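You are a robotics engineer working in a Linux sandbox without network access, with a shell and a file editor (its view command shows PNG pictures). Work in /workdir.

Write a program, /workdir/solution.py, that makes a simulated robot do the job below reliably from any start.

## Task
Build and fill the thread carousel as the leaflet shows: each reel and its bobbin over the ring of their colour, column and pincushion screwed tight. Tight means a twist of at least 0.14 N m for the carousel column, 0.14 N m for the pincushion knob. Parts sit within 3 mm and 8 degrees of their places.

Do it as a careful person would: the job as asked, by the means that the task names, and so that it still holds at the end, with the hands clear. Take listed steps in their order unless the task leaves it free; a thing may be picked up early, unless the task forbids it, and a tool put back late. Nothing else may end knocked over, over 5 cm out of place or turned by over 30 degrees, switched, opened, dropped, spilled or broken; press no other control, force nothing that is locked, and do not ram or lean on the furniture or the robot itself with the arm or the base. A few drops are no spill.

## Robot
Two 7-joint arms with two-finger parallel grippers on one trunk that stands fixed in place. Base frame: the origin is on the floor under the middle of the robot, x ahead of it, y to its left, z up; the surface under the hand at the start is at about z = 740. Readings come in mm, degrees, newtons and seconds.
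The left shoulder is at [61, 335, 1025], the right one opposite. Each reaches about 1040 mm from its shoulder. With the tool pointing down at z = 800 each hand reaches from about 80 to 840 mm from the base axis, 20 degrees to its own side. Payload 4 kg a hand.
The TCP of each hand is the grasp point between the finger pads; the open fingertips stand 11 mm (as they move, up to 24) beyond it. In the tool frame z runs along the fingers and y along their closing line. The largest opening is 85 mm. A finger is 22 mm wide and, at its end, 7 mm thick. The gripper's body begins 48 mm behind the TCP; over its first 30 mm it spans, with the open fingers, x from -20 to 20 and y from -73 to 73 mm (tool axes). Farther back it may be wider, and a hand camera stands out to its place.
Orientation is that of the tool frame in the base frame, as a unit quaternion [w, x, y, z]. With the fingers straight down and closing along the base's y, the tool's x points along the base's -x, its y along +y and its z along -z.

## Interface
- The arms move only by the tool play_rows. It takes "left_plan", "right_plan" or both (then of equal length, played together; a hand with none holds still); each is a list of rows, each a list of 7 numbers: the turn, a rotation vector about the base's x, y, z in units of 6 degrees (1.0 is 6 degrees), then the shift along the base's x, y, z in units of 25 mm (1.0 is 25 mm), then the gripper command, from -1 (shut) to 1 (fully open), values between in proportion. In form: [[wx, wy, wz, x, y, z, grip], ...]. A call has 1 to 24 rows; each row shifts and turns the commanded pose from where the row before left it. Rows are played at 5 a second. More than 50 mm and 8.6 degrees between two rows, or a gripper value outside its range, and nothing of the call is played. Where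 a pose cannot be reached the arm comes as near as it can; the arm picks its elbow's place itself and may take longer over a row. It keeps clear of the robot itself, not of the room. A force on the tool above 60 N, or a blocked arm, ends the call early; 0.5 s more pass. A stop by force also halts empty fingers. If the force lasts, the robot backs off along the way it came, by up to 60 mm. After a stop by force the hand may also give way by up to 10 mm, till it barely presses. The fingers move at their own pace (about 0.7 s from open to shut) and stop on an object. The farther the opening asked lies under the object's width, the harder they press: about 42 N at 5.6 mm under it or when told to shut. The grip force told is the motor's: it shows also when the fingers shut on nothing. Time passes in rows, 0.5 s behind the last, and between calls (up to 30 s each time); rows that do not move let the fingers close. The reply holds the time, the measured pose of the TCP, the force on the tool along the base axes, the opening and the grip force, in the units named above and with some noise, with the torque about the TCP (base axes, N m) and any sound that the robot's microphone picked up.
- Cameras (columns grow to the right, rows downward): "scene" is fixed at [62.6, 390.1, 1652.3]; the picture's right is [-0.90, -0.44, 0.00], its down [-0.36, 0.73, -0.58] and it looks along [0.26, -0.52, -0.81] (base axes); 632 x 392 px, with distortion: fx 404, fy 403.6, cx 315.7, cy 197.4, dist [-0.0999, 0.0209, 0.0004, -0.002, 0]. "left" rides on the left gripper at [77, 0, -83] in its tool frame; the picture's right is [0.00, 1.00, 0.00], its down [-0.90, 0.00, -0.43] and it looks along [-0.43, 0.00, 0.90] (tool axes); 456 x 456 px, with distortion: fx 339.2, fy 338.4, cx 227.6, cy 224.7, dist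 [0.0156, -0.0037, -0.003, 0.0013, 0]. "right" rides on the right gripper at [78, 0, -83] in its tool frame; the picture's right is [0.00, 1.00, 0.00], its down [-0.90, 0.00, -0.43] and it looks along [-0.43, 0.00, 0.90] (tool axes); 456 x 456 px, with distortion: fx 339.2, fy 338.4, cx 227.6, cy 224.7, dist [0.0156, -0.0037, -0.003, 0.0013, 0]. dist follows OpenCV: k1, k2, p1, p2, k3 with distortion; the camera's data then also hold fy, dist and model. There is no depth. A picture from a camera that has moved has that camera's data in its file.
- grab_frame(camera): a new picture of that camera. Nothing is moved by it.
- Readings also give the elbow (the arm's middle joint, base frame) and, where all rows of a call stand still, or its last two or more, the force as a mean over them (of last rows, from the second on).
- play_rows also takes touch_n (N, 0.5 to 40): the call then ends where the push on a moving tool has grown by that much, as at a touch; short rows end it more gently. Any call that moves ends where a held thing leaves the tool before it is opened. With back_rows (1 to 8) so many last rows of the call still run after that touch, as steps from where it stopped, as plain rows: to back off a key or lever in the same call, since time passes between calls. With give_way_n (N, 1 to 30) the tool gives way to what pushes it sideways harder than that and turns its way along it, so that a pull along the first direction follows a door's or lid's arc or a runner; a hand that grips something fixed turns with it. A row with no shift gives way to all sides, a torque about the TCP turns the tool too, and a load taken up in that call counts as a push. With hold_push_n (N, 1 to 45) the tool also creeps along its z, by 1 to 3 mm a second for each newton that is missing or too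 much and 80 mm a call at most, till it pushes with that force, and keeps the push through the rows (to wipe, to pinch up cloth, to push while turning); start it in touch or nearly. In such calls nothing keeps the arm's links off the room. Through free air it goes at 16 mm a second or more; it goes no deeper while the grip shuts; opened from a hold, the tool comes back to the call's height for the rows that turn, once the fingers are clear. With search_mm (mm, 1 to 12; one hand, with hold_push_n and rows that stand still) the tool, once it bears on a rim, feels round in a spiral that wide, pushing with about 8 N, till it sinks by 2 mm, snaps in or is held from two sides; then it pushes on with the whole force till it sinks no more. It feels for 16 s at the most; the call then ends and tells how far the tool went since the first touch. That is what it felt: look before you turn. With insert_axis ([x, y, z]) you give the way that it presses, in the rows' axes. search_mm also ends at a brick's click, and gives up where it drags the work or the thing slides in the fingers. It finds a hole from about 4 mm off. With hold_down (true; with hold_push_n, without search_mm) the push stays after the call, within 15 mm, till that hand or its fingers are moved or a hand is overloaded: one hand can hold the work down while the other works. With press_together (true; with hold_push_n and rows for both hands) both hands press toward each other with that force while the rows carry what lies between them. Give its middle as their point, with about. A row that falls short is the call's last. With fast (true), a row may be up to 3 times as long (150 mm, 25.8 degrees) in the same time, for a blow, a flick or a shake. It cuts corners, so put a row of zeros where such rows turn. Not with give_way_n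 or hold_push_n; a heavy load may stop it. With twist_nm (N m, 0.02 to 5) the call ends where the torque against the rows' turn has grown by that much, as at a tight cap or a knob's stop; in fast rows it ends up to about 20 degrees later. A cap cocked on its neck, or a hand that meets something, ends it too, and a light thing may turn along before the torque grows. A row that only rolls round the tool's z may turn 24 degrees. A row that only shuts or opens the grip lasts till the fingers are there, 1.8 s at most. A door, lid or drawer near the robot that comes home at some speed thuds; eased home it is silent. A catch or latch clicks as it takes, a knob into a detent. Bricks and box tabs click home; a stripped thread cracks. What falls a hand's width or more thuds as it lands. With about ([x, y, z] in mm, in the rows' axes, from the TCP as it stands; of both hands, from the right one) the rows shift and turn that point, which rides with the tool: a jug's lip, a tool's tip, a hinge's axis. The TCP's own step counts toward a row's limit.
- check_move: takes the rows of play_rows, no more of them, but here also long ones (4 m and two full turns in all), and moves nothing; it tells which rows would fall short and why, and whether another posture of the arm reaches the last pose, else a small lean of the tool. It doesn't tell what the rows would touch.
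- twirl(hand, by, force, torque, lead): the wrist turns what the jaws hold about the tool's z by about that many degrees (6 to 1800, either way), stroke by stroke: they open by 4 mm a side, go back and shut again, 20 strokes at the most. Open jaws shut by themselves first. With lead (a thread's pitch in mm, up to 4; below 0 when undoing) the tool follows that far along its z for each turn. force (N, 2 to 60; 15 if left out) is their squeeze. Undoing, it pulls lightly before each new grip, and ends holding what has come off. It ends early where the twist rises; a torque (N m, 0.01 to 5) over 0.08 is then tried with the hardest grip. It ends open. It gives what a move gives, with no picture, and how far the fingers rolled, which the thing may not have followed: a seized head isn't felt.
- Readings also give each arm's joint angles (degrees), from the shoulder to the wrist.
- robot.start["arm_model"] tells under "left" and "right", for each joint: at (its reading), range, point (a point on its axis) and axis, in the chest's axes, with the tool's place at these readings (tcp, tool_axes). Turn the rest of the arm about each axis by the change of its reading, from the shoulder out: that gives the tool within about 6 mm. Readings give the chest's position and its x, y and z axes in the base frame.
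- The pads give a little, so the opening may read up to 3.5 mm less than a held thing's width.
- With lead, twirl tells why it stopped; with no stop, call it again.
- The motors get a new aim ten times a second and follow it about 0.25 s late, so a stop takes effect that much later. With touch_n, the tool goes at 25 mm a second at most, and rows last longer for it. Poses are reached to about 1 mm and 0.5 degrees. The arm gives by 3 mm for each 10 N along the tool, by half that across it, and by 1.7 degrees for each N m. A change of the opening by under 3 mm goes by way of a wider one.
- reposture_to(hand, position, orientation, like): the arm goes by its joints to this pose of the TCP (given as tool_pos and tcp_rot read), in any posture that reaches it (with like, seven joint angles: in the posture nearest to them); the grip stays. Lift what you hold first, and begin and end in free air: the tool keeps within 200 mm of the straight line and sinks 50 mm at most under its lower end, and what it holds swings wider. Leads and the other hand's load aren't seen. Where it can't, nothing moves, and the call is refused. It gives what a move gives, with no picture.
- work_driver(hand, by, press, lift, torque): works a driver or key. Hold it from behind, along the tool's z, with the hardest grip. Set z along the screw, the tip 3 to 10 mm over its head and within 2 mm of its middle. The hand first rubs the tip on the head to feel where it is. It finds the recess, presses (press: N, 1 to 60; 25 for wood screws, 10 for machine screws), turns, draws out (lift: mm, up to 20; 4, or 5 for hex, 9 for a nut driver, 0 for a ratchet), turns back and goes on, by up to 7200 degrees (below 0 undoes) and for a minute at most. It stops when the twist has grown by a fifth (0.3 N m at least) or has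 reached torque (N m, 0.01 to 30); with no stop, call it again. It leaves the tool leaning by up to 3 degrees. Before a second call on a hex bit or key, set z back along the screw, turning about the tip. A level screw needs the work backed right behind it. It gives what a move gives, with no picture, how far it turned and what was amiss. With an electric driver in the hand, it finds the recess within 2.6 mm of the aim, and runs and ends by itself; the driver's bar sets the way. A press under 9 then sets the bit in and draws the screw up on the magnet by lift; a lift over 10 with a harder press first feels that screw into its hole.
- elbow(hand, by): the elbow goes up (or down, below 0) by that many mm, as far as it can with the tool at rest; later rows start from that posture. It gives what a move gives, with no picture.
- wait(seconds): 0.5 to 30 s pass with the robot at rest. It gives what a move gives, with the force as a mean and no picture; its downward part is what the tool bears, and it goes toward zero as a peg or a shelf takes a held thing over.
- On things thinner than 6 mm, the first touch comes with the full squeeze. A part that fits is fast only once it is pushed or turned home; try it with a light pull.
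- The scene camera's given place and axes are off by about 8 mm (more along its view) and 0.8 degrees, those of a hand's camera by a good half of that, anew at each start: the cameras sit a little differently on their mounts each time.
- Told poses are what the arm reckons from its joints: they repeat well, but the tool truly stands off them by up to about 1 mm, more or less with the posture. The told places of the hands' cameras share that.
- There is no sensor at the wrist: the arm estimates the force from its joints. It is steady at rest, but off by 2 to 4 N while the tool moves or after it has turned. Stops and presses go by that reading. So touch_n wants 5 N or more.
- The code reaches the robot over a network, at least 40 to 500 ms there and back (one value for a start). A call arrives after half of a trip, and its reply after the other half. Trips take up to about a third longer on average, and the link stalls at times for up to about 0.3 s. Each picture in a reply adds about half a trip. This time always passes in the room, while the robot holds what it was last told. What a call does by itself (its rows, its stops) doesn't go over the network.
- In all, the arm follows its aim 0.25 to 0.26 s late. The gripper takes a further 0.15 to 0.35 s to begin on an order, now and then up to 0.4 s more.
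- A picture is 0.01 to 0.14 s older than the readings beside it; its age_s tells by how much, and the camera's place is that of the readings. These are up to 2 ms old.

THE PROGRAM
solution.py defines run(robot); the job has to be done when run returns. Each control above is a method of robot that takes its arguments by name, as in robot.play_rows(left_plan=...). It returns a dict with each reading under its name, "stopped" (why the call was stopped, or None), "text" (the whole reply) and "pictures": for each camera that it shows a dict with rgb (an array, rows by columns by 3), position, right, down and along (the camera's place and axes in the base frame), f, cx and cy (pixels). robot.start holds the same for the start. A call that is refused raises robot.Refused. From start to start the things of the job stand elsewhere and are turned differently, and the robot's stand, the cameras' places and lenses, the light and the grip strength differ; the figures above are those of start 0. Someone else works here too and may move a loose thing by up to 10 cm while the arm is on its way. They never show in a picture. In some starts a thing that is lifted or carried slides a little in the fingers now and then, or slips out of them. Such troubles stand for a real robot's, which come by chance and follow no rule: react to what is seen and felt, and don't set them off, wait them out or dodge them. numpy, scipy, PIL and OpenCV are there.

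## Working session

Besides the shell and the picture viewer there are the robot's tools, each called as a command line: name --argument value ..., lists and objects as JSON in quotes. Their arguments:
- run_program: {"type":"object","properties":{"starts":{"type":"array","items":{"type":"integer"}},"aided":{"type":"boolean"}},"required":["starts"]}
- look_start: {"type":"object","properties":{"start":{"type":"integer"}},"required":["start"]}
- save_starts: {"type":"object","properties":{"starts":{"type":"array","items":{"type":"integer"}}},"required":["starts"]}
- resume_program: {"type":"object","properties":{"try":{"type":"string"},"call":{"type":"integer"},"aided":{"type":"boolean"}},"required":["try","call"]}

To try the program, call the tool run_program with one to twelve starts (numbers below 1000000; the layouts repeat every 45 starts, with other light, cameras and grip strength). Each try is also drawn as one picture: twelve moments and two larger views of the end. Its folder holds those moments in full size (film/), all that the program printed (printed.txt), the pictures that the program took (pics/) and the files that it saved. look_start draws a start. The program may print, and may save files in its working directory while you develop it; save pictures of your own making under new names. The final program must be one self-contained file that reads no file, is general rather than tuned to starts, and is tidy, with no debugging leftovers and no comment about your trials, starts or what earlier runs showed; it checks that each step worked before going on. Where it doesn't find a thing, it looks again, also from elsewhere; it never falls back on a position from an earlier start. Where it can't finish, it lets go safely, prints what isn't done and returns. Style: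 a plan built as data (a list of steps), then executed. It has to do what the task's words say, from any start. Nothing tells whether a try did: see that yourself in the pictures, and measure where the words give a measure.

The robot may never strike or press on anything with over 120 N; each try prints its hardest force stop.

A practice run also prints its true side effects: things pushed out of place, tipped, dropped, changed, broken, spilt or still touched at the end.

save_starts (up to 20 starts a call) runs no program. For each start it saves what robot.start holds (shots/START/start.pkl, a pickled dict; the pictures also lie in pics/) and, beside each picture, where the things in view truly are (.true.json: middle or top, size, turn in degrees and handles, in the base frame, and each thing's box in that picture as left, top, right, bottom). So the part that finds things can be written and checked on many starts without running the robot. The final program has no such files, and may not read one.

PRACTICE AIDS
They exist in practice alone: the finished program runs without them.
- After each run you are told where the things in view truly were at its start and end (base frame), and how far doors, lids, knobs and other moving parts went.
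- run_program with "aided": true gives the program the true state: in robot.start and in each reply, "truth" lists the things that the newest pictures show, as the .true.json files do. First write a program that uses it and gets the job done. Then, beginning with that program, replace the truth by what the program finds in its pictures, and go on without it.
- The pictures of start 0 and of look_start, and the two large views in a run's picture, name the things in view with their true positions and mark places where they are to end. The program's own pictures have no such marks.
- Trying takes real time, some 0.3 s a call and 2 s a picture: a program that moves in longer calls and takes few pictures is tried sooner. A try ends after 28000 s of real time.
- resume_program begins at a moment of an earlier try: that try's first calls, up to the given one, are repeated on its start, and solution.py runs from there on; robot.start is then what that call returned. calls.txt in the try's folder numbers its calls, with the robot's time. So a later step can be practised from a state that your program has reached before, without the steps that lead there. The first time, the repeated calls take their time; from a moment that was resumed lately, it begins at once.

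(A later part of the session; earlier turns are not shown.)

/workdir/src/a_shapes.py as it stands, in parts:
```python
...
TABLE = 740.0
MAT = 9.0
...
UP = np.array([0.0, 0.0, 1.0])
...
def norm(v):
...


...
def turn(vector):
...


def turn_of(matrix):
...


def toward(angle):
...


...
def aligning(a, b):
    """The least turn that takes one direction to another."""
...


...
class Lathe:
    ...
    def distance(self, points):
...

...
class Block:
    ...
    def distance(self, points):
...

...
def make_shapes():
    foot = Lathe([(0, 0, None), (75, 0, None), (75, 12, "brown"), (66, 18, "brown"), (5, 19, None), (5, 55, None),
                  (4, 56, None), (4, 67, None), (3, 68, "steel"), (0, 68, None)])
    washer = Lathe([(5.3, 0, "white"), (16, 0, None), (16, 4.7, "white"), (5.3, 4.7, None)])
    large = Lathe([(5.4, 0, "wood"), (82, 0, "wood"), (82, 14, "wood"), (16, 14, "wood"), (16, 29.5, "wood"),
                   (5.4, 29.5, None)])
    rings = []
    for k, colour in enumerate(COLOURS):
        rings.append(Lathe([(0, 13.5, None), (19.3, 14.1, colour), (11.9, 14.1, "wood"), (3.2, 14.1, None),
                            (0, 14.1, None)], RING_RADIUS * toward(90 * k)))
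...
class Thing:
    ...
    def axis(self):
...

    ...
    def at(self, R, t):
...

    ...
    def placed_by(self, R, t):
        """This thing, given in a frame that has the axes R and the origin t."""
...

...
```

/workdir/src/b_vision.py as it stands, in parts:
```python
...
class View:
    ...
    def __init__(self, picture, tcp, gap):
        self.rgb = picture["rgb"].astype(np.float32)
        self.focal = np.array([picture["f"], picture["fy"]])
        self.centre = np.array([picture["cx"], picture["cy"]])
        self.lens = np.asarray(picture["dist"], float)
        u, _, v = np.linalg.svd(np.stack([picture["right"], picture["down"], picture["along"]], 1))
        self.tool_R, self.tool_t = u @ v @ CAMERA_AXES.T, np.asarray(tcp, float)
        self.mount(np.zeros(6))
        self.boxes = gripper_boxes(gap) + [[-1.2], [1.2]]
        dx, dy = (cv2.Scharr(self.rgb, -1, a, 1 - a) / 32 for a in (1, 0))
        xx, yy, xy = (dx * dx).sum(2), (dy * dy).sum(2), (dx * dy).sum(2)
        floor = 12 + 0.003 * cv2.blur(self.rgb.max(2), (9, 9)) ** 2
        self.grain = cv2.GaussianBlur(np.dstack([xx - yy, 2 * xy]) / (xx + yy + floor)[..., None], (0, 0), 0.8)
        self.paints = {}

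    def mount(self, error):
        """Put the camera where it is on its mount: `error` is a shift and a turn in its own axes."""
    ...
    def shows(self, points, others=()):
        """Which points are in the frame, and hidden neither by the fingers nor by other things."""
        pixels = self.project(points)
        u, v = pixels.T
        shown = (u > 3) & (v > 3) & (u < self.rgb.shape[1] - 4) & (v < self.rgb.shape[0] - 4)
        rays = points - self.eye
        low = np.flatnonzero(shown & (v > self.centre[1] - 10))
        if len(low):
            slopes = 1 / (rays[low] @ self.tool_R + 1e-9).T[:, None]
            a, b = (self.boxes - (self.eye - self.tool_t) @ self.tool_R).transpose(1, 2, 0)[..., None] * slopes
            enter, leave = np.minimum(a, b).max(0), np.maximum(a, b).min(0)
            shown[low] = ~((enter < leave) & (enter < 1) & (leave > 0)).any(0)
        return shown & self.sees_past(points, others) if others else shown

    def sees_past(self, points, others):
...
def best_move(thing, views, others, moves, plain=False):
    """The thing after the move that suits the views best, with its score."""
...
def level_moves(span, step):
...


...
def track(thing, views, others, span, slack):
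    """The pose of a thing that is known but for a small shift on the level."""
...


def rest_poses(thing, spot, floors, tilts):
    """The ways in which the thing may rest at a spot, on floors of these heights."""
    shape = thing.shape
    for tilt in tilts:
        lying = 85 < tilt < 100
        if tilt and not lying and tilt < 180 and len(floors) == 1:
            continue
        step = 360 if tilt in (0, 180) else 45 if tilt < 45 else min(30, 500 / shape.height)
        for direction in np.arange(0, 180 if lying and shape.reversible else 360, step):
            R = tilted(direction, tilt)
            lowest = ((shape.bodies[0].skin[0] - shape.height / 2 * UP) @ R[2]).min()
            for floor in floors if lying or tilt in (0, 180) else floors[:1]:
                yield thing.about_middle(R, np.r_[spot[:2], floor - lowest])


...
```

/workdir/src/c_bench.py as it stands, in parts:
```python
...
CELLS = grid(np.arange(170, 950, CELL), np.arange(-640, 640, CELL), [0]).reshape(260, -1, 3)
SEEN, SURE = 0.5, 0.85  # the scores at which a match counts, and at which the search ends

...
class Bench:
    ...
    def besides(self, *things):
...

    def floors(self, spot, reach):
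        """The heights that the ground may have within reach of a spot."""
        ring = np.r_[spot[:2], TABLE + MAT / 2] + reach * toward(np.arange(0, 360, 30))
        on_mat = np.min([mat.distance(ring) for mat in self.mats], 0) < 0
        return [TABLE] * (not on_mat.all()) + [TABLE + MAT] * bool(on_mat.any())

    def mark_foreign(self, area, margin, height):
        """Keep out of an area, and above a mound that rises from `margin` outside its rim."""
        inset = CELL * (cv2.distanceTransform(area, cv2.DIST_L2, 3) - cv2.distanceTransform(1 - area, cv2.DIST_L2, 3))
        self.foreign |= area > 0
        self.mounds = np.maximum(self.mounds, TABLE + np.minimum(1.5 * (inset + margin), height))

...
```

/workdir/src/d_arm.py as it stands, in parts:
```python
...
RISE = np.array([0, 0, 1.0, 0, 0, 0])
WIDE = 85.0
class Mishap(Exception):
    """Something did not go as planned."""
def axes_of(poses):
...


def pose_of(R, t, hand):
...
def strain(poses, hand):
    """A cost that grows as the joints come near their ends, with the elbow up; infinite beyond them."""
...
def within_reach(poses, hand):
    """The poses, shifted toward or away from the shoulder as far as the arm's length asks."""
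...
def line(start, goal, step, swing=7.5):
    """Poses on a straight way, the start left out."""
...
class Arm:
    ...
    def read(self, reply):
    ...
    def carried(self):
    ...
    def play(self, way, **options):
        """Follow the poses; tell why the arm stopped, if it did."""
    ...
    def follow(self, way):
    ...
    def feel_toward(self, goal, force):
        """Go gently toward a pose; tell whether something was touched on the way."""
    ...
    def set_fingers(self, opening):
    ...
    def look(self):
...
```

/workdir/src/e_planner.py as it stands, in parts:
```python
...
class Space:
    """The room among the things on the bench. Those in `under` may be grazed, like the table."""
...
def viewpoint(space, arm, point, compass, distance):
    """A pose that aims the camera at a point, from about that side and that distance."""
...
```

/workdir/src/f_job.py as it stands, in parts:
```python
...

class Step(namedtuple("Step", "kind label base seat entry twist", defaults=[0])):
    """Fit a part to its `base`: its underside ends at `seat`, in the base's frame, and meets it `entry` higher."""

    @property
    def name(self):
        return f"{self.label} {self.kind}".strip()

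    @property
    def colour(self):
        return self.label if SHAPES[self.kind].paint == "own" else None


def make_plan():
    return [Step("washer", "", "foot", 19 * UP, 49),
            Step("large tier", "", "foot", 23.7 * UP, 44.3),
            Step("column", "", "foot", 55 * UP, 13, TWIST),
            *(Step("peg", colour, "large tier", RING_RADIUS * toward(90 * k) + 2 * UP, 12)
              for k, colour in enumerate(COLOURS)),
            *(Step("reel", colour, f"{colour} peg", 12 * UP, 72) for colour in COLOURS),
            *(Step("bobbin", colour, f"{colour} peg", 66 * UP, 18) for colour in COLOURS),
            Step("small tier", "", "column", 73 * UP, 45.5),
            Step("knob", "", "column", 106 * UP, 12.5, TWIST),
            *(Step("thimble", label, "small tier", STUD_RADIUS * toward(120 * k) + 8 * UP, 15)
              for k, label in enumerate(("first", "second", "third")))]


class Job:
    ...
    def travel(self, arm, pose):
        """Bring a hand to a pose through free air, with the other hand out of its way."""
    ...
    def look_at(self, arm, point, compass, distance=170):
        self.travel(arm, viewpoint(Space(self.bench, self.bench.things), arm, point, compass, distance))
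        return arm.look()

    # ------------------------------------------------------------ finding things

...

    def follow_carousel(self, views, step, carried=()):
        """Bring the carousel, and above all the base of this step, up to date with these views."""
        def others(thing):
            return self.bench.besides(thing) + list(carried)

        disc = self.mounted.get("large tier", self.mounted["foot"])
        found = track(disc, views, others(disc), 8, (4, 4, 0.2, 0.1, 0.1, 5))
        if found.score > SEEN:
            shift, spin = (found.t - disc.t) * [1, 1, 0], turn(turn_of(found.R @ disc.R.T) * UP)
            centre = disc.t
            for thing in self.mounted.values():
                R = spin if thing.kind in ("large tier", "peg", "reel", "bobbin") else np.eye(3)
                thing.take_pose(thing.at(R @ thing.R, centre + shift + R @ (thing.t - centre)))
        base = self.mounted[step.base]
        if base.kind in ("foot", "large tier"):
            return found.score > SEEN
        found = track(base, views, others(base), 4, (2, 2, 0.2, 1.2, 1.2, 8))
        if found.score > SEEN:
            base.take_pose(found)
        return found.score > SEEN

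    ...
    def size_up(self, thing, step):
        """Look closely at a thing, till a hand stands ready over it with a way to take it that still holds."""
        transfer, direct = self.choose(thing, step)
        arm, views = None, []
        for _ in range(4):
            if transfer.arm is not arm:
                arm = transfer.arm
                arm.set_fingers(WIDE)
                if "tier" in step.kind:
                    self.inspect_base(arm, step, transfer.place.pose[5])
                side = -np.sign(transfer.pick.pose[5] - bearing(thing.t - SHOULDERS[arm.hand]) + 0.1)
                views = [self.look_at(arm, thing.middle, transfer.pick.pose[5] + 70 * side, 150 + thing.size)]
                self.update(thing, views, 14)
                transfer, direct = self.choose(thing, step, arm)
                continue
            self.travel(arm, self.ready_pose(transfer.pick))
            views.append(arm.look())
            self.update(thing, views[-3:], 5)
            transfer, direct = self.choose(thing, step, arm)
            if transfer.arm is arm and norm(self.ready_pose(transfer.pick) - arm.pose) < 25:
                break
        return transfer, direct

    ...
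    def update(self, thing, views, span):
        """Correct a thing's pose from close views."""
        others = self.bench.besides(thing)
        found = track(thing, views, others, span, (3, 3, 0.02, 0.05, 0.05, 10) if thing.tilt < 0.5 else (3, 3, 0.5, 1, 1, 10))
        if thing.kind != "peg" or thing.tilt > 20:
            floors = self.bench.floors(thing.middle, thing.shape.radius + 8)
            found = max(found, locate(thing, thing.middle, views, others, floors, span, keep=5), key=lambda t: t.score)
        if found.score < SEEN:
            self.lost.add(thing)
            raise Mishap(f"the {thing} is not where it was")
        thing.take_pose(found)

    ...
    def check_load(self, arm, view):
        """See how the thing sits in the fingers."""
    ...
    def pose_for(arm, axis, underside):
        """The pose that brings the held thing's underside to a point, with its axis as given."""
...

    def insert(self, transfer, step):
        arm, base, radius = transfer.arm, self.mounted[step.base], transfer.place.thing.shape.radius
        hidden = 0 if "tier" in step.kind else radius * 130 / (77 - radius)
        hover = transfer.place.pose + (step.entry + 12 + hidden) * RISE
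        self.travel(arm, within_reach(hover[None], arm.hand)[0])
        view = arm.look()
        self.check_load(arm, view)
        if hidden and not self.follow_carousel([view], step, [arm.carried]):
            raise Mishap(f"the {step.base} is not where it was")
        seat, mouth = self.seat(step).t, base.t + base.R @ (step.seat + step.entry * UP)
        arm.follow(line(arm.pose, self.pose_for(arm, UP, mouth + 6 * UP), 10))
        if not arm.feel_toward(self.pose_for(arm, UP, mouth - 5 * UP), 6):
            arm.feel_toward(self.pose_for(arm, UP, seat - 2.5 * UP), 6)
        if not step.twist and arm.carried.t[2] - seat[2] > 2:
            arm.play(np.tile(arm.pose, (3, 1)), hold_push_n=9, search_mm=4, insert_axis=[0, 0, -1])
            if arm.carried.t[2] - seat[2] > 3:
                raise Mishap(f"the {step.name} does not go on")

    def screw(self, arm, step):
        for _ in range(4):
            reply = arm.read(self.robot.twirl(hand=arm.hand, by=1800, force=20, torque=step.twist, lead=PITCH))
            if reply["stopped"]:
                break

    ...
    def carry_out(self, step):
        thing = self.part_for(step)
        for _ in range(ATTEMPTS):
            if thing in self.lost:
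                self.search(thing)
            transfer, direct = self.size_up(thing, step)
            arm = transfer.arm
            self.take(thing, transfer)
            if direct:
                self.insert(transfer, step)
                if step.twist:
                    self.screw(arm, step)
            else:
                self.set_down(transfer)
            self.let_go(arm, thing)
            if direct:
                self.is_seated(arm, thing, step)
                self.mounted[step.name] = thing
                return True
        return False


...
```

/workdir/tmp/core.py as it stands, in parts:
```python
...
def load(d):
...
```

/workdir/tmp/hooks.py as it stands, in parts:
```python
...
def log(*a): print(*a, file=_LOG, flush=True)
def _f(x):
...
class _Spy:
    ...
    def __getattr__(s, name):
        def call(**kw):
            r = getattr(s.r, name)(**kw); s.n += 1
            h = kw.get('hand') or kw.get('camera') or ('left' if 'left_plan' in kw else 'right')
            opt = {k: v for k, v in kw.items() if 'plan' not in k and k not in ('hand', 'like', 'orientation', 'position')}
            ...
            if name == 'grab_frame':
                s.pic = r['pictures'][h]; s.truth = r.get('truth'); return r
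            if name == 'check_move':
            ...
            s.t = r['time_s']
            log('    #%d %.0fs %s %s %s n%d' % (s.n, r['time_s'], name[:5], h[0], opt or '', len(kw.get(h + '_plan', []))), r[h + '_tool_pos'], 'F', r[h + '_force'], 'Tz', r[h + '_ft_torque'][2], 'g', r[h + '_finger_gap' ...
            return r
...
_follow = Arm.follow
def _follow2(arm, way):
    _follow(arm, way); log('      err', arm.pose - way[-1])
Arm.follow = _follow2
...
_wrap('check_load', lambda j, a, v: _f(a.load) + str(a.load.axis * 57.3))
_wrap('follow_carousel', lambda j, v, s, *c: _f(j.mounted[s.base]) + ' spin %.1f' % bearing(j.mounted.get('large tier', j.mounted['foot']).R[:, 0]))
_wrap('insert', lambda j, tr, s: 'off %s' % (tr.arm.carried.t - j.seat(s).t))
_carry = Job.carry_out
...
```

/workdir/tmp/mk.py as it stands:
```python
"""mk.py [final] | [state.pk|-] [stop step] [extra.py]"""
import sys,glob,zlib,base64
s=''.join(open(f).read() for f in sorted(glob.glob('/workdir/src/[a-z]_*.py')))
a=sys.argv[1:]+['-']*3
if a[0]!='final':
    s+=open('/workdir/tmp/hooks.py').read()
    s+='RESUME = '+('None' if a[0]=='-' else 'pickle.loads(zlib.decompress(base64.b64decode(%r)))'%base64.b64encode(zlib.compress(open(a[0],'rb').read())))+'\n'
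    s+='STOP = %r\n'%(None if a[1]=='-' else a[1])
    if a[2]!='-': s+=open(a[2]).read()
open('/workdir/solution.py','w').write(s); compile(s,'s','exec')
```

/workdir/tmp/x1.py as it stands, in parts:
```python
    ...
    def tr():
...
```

```bash
cd /workdir; python3 - <<'E'
p='src/a_shapes.py'; s=open(p).read()
s=s.replace('(66, 18, "brown"), (5, 19, None)','(66, 18.5, "brown"), (5, 20, None)')
open(p,'w').write(s)

p='src/b_vision.py'; s=open(p).read()
s=s.replace('''def rest_poses(''','''def best_lean(thing, hole, views, others):
    """The pose of a thing that stands loosely in a hole."""
    def best(leans):
        trials = (best_move(thing.at(turn(lean), hole), views, others, np.zeros((1, 3))) for lean in leans)
        return max(trials, key=lambda t: t.score)

    rough = best(lean for lean in level_moves(3.6, 0.6) if norm(lean) < 3.7)
    return best(turn_of(rough.R) + level_moves(0.41, 0.2))


def rest_poses(''')
open(p,'w').write(s)

p='src/c_bench.py'; s=open(p).read()
a=s.index('    def floors('); b=s.index('    def mark_foreign')
s=s[:a]+'''    def floors(self, spot, reach, without=None):
        """The heights that the ground may have within reach of a spot."""
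        ring = np.r_[spot[:2], 0] + reach * toward(np.arange(0, 360, 30))
        heights = np.full(len(ring), TABLE)
        for deck in self.mats + self.besides(without):
            if deck.kind in DECKS and deck.tilt < 3:
                top = deck.t[2] + DECKS[deck.kind]
                heights = np.where(deck.distance(ring + (top - 4) * UP) < 0, np.maximum(heights, top), heights)
        return list(np.unique(heights.round(1)))

'''+s[b:]
s=s.replace('''SEEN, SURE =''','''DECKS = {"mat": MAT, "rack": 16, "foot": 20, "large tier": 14, "small tier": 8}  # flat tops that things may lie on
SEEN, SURE =''')
open(p,'w').write(s)

p='src/f_job.py'; s=open(p).read()
a=s.index('TWIST ='); b=s.index('class Step')
s=s[:a]+'''TWIST = 0.25  # N m, for the column and the knob
PITCH = 1.5
ATTEMPTS = 9


'''+s[b:]
s=s.replace('19 * UP, 49','20 * UP, 48').replace('23.7 * UP, 44.3','24.6 * UP, 43.4').replace('+ 2 * UP, 12)','+ 3.4 * UP, 10.6)').replace('12 * UP, 72','10.6 * UP, 73.4').replace('66 * UP, 18','64.6 * UP, 19.4')
s=s.replace('''        self.travel(arm, viewpoint(Space(self.bench, self.bench.things), arm, point, compass, distance))
        return arm.look()''','''        self.travel(arm, viewpoint(Space(self.bench, self.bench.things), arm, point, compass, distance))
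        if arm.opening < WIDE:
            arm.set_fingers(WIDE)
        return arm.look()''')
s=s.replace('''                arm.set_fingers(WIDE)
                if "tier"''','''                if "tier"''')
s=s.replace('''        found = track(base, views, others(base), 4, (2, 2, 0.2, 1.2, 1.2, 8))
''','''        if base.kind == "peg":
            found = best_lean(base, base.t, views, others(base))
        else:
            found = track(base, views, others(base), 3, (1, 1, 0.1, 0.3, 0.3, 8))
''')
s=s.replace("self.bench.floors(thing.middle, thing.shape.radius + 8)","self.bench.floors(thing.middle, thing.shape.radius + 8, thing)")
a=s.index('    def insert('); b=s.index('    def screw(')
s=s[:a]+'''    def take_aim(self, transfer, step):
        """Hover over the seat, and look at the held thing and, from two sides, at what it goes onto."""
        arm, radius = transfer.arm, transfer.place.thing.shape.radius
        blind = "tier" in step.kind
        hover = transfer.place.pose + (step.entry + 15 + (0 if blind else radius * 130 / (77 - radius))) * RISE
        turns = turn(np.array([[55], [-55], [35], [-35]]) * UP)
        seat = transfer.place.thing.t
        aside = pose_of(turns @ axes_of(hover), seat + turns @ (hover[:3] - seat), arm.hand)
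        costs = strain(aside, arm.hand) + abs(aside[:, 5] - hover[5]) ** 2 / 1e4 + [0, 0, 1, 1]
        views = []
        for pose in [aside[costs.argmin()]] * int(not blind and costs.min() < 4) + [hover]:
            self.travel(arm, within_reach(pose[None], arm.hand)[0], sinking=True)
            views.append(arm.look())
        self.check_load(arm, views[-1])
        if not blind and not self.follow_carousel(views, step):
            raise Mishap(f"the {step.base} is not where it was")

    def insert(self, arm, step):
        """Lower the held thing onto its base; tell whether it went on."""
        base = self.mounted[step.base]
        seat, mouth = self.seat(step).t, base.t + base.R @ (step.seat + step.entry * UP)
        arm.follow(line(arm.pose, self.pose_for(arm, UP, mouth + 6 * UP), 10))
        if not arm.feel_toward(self.pose_for(arm, UP, mouth - 6 * UP), 6):
            arm.feel_toward(self.pose_for(arm, UP, seat - 2.5 * UP), 6)
        allowed = 8 if step.twist else 2.5
        for feeling in ({}, {"search_mm": 4}):
            if arm.carried.t[2] - seat[2] > allowed:
                arm.play(np.tile(arm.pose, (5, 1)), hold_push_n=8, insert_axis=[0, 0, -1], **feeling)
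        return arm.carried.t[2] - seat[2] < allowed + 1

'''+s[b:]
s=s.replace(", sinking=True","")
s=s.replace('''    def follow_carousel(self, views, step, carried=()):''','''    def follow_carousel(self, views, step):''')
s=s.replace('''        def others(thing):
            return self.bench.besides(thing) + list(carried)

''','').replace('others(disc)','self.bench.besides(disc)').replace('others(base)','self.bench.besides(base)')
s=s.replace('''        arm.set_fingers(WIDE)
        views = [arm.look()]
        self.follow_carousel(views, step)
        seat = self.seat(step)
        trial = thing.at(aligning(thing.axis, UP) @ thing.R, seat.t)
        found = track(trial, views, self.bench.besides(thing), 3, (1.5, 1.5, 1.5, 2, 2, 5))
''','''        views, others = [arm.look()], self.bench.besides(thing)
        self.follow_carousel(views, step)
        seat = self.seat(step)
        trial = thing.at(aligning(thing.axis, UP) @ thing.R, seat.t)
        if thing.kind == "peg":
            found = best_lean(trial, seat.t, views, others)
        else:
            found = track(trial, views, others, 2, (1, 1, 0.7, 1, 1, 5))
''')
s=s.replace('''                self.insert(transfer, step)
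''','''                self.take_aim(transfer, step)
                self.insert(arm, step)
''')
s=s.replace("force=20, torque","force=25, torque")
open(p,'w').write(s)

# the held thing hides things in its own camera's view
p='src/b_vision.py'; s=open(p).read()
s=s.replace('''        self.paints = {}

''','''        self.paints, self.load = {}, None

''')
s=s.replace('''        return shown & self.sees_past(points, others) if others else shown
''','''        others = [*others, self.load] if self.load else others
        return shown & self.sees_past(points, others) if others else shown
''')
open(p,'w').write(s)
p='src/f_job.py'; s=open(p).read()
s=s.replace('''        self.check_load(arm, views[-1])
''','''        self.check_load(arm, views[-1])
        for view in views:
            view.load = arm.load.placed_by(view.tool_R, view.tool_t)
''')
open(p,'w').write(s)
p='tmp/hooks.py'; s=open(p).read()
s=s.replace("lambda j, tr, s: 'off %s' % (tr.arm.carried.t - j.seat(s).t)","lambda j, a, s: 'off %s' % (a.carried.t - j.seat(s).t)")
s=s.replace("r['stopped'] or ''","(r['stopped'] or '').replace('the force on the tool changed by as much as was asked','TOUCH')[:110].split('; the comm')[0]")
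s=s.replace("_follow(arm, way); log('      err', arm.pose - way[-1])","_follow(arm, way)")
s=s.replace("_f(j.mounted[s.base]) + ' spin","_f(j.mounted[s.base]) + str(j.mounted[s.base].axis[:2] * 57.3) + ' spin")
open(p,'w').write(s)
E
python3 tmp/mk.py runs/013_start0/state_104.pk
```

```text
(no output)
```

resume_program --try "013_start0" --call 104 --aided true

```text
start 0: the program ran to its end; ended at 696 s after 314 calls; force stops 0; side effects: none; picture: runs/015_start0/film.png
truly, at the start (base frame, mm): carousel foot middle [404.0, -57.0, 774.0], turned -179.0 degrees; nylon bearing washer middle [245.0, -86.0, 742.0], turned 61.0 degrees; large carousel tier middle [291.0, 152.0, 764.0], turned 22.0 degrees; small carousel tier middle [523.0, 255.0, 765.0], turned 169.0 degrees; wooden reel peg middle [509.0, -233.0, 791.0], turned -90.0 degrees; cotton reel middle [327.0, -501.0, 767.0], turned -86.0 degrees; steel bobbin middle [477.0, -320.0, 755.0], turned 92.0 degrees; wooden reel peg middle [509.0, -293.0, 791.0], turned -90.0 degrees; cotton reel middle [294.0, -226.0, 776.0], turned 126.0 degrees; steel bobbin middle [474.0, -373.0, 755.0], turned -62.0 degrees; wooden reel peg middle [509.0, -353.0, 791.0], turned -90.0 degrees; cotton reel middle [228.0, -459.0, 767.0], turned 48.0 degrees; steel bobbin middle [571.0, 3.0, 746.0], turned -107.0 degrees; wooden reel peg middle [509.0, -413.0, 791.0], turned -90.0 degrees; cotton reel middle [443.0, -172.0, 767.0], turned 51.0 degrees; steel bobbin middle [470.0, -241.0, 755.0], turned -88.0 degrees
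truly, at the end (base frame, mm): carousel foot middle [404.0, -57.0, 774.0], turned -179.0 degrees; large carousel tier middle [404.0, -57.0, 780.0], turned 23.0 degrees; small carousel tier middle [578.0, 236.0, 756.0], turned 173.0 degrees; cotton reel middle [348.0, -81.0, 806.0], turned 35.0 degrees; steel bobbin middle [349.0, -81.0, 839.0], turned 92.0 degrees; cotton reel middle [429.0, -114.0, 806.0], turned 126.0 degrees; steel bobbin middle [430.0, -115.0, 839.0], turned -77.0 degrees; cotton reel middle [462.0, -32.0, 806.0], turned 79.0 degrees; steel bobbin middle [461.0, -31.0, 839.0], turned -107.0 degrees; cotton reel middle [380.0, 0.0, 806.0], turned 37.0 degrees; steel bobbin middle [381.0, 0.0, 839.0], turned -88.0 degrees; china thimble middle [297.0, -103.0, 752.0], turned 139.0 degrees; china thimble middle [548.0, -58.0, 752.0], turned -74.0 degrees; china thimble middle [257.0, -148.0, 752.0], turned 61.0 degrees; carousel column middle [404.0, -57.0, 855.0], turned -83.0 degrees; pincushion knob middle [557.0, -147.0, 757.0], turned 90.0 degrees
self.take(thing, transfer)
    ~~~~~~~~~^^^^^^^^^^^^^^^^^
  File "solution.py", line 1537, in g
    try: r = f(job, *a, **k)
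             ~^^^^^^^^^^^^^^
  File "solution.py", line 1359, in take
    raise Mishap(f"the fingers missed the {thing}")
<run_path>.Mishap: the fingers missed the small tier
```

```bash
cd /workdir; d=runs/015_start0; grep -E '^==|insert|is_seated|hold_push|^  !|TOUCH' $d/log.txt | sed 's/stopped in row//;s/(\(left\|right\) hand)//;s/cpu.*//' | cut -c1-215; sed -n '/^== small/,/Traceback/p' $d/log.txt | cut -c1-230
```

```text
== green peg after call 0 at 0s
    #19 286s play_ r {'touch_n': 6} n3 [461.3, -33.1, 857.0] F [-0.8, 0.0, 2.4] Tz 0.08 g 5.2 39.5  3 : TOUCH 
    #20 287s play_ r {'hold_push_n': 8, 'insert_axis': [0, 0, -1]} n5 [461.1, -33.0, 852.8] F [-2.3, -1.4, 2.9] Tz 0.12 g 5.2 39.9  
    #21 305s play_ r {'hold_push_n': 8, 'insert_axis': [0, 0, -1], 'search_mm': 4} n5 [460.9, -33.2, 844.5] F [-1.6, -1.9, 8.6] Tz 0.0 g 5.2 39.6  ['the right tool went since the first touch: [-0.3, 0.3, -2.0]']
  insert (right, green peg) -> True off [-0.8  0.7 -4.3] 
  is_seated (right, <peg [460.7 -33.  768. ] tilt 0.3 s 0.71>, green peg) -> True  
== blue peg after call 24 at 308s
  insert (right, blue peg) -> True off [-0.1 -0.  -1.5] 
  is_seated (right, <peg [380.1  -0.3 767.8] tilt 0.3 s 0.70>, blue peg) -> True  
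== red peg after call 48 at 337s
  insert (right, red peg) -> True off [ 0.2 -0.1 -2.1] 
  is_seated (right, <peg [346.7 -80.7 767.7] tilt 0.3 s 0.71>, red peg) -> True  
== yellow peg after call 72 at 362s
  insert (right, yellow peg) -> True off [-0.4 -0.3 -2. ] 
  is_seated (right, <peg [ 427.8 -113.7  767.9] tilt 0.4 s 0.73>, yellow peg) -> True  
== green reel after call 96 at 388s
  insert (right, green reel) -> True off [ 0.   0.1 -1.4] 
  is_seated (right, <green reel [460.5 -31.8 778.2] tilt 0.3 s 0.87>, green reel) -> True  
== blue reel after call 120 at 426s
  insert (left, blue reel) -> True off [ 0.8 -0.5 -0.9] 
  is_seated (left, <blue reel [381.8   0.6 778.4] tilt 0.1 s 0.88>, blue reel) -> True  
== red reel after call 145 at 468s
  insert (right, red reel) -> True off [ 0.4  0.2 -1. ] 
  is_seated (right, <red reel [347.8 -80.9 778.1] tilt 0.2 s 0.90>, red reel) -> True  
== yellow reel after call 171 at 503s
  insert (left, yellow reel) -> True off [-0.7 -0.6 -0.8] 
  is_seated (left, <yellow reel [ 429.  -113.1  778.3] tilt 0.3 s 0.83>, yellow reel) -> True  
== green bobbin after call 197 at 541s
  insert (right, green bobbin) -> True off [-0.   0.7 -1.2] 
  is_seated (right, <green bobbin [460.1 -31.9 832.1] tilt 0.3 s 0.94>, green bobbin) -> True  
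== blue bobbin after call 223 at 578s
  insert (right, blue bobbin) -> True off [ 0.6  0.5 -1.2] 
  is_seated (right, <blue bobbin [381.3   0.5 831.9] tilt 0.2 s 1.00>, blue bobbin) -> True  
== red bobbin after call 247 at 608s
  insert (right, red bobbin) -> True off [-0.5 -0.2 -2. ] 
  is_seated (right, <red bobbin [348.9 -80.9 832.2] tilt 0.5 s 1.01>, red bobbin) -> True  
== yellow bobbin after call 271 at 639s
  insert (right, yellow bobbin) -> True off [-0.1  0.  -1.5] 
  is_seated (right, <yellow bobbin [ 428.7 -114.8  831.7] tilt 0.2 s 0.94>, yellow bobbin) -> True  
== small tier after call 295 at 668s
  ! take (<small tier [520.1 256.3 748.8] tilt 12.1 s 1.07>, [left cost 0.8 pick [530.7 254.2 782.1   0.1  12.1 -30.4] 0.1 place [406.7 -59.3 903.1   0.   -0.  -55.2] 0.2]) Mishap('the fingers missed the small tier'
== small tier after call 295 at 668s
  choose (<small tier [519.2 255.4 748. ] tilt 11.8 s 0.00>, small tier) -> ([left cost 0.9 pick [522.6 254.4 782.9  -0.3  11.8  16.5] 0.2 place [399.3 -55.8 903.1   0.   -0.   -8. ] 0.1], True)  cpu 0.5
    #296 673s play_ r  n11 [330.8, -501.6, 1040.3] F [0.5, -0.2, -0.6] Tz 0.02 g 28.1 0.0  
    #297 675s repos r  n0 [329.8, -502.0, 1040.3] F [0.5, -0.7, -0.2] Tz -0.06 g 28.1 0.1  
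    #299 678s play_ l  n14 [398.7, -64.0, 975.6] F [-2.7, 0.9, 0.4] Tz -0.18 g 38.0 0.0  
    #300 680s play_ l  n1 [398.2, -63.0, 975.8] F [-1.6, 1.4, 0.2] Tz -0.12 g 85.3 0.1  
    #303 683s play_ l  n8 [395.7, -54.8, 974.9] F [-1.9, 0.9, 0.9] Tz -0.05 g 85.3 0.1  
  follow_carousel ((v301, v304), small tier) -> True <column [404.6 -56.3 795.3] tilt 0.3 s 0.72>[-0.2  0.2] spin 23.3 cpu 0.1
    #306 685s play_ l  n9 [526.8, 249.5, 857.2] F [-2.4, -0.3, 0.2] Tz -0.06 g 85.3 0.1  
  update (<small tier [520.2 256.4 748.2] tilt 11.9 s 1.06>, (v307), 14) -> None  cpu 0.9
  choose (<small tier [520.2 256.4 748.2] tilt 11.9 s 1.06>, small tier, left) -> ([left cost 0.8 pick [530.7 254.2 781.5   0.2  11.9 -31.1] 0.3 place [406.6 -59.4 903.1   0.   -0.  -56.3] 0.0], True)  cpu 0.2
    #309 688s play_ l  n5 [530.5, 253.7, 827.2] F [-2.9, -0.2, -1.2] Tz 0.02 g 85.3 0.0  
  update (<small tier [520.1 256.3 748.8] tilt 12.1 s 1.07>, (v307, v310), 5) -> None  cpu 1.8
  choose (<small tier [520.1 256.3 748.8] tilt 12.1 s 1.07>, small tier, left) -> ([left cost 0.8 pick [530.7 254.2 782.1   0.1  12.1 -30.4] 0.1 place [406.7 -59.3 903.1   0.   -0.  -55.2] 0.2], True)  cpu 0.2
    #311 692s play_ l  n1 [530.6, 253.7, 827.7] F [-2.4, 0.7, 0.1] Tz -0.08 g 34.5 0.0  
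    #312 693s play_ l  n2 [530.6, 253.9, 813.2] F [-1.8, 1.9, 0.6] Tz 0.07 g 34.5 0.1  
    #313 695s play_ l {'touch_n': 7} n7 [530.9, 254.0, 782.0] F [-1.7, -1.2, -0.1] Tz -0.07 g 34.5 0.2  
    #314 696s play_ l  n1 [530.8, 254.0, 782.0] F [-1.1, -1.4, -0.1] Tz -0.15 g 20.3 0.0  
  ! take (<small tier [520.1 256.3 748.8] tilt 12.1 s 1.07>, [left cost 0.8 pick [530.7 254.2 782.1   0.1  12.1 -30.4] 0.1 place [406.7 -59.3 903.1   0.   -0.  -55.2] 0.2]) Mishap('the fingers missed the small tier')
Traceback (most recent call last):
```

```bash
cd /workdir; d=runs/015_start0; ls $d/film | tail -4; python3 - <<'E'
import cv2,glob,numpy as np
f=sorted(glob.glob('runs/015_start0/film/*'))
im=cv2.imread('runs/015_start0/film.png'); print(im.shape)
cv2.imwrite('tmp/b.png',im[int(im.shape[0]*0.55):])
E
```

```text
08_553s.png
09_615s.png
10_648s.png
11_696s.png
(1000, 1280, 3)
```

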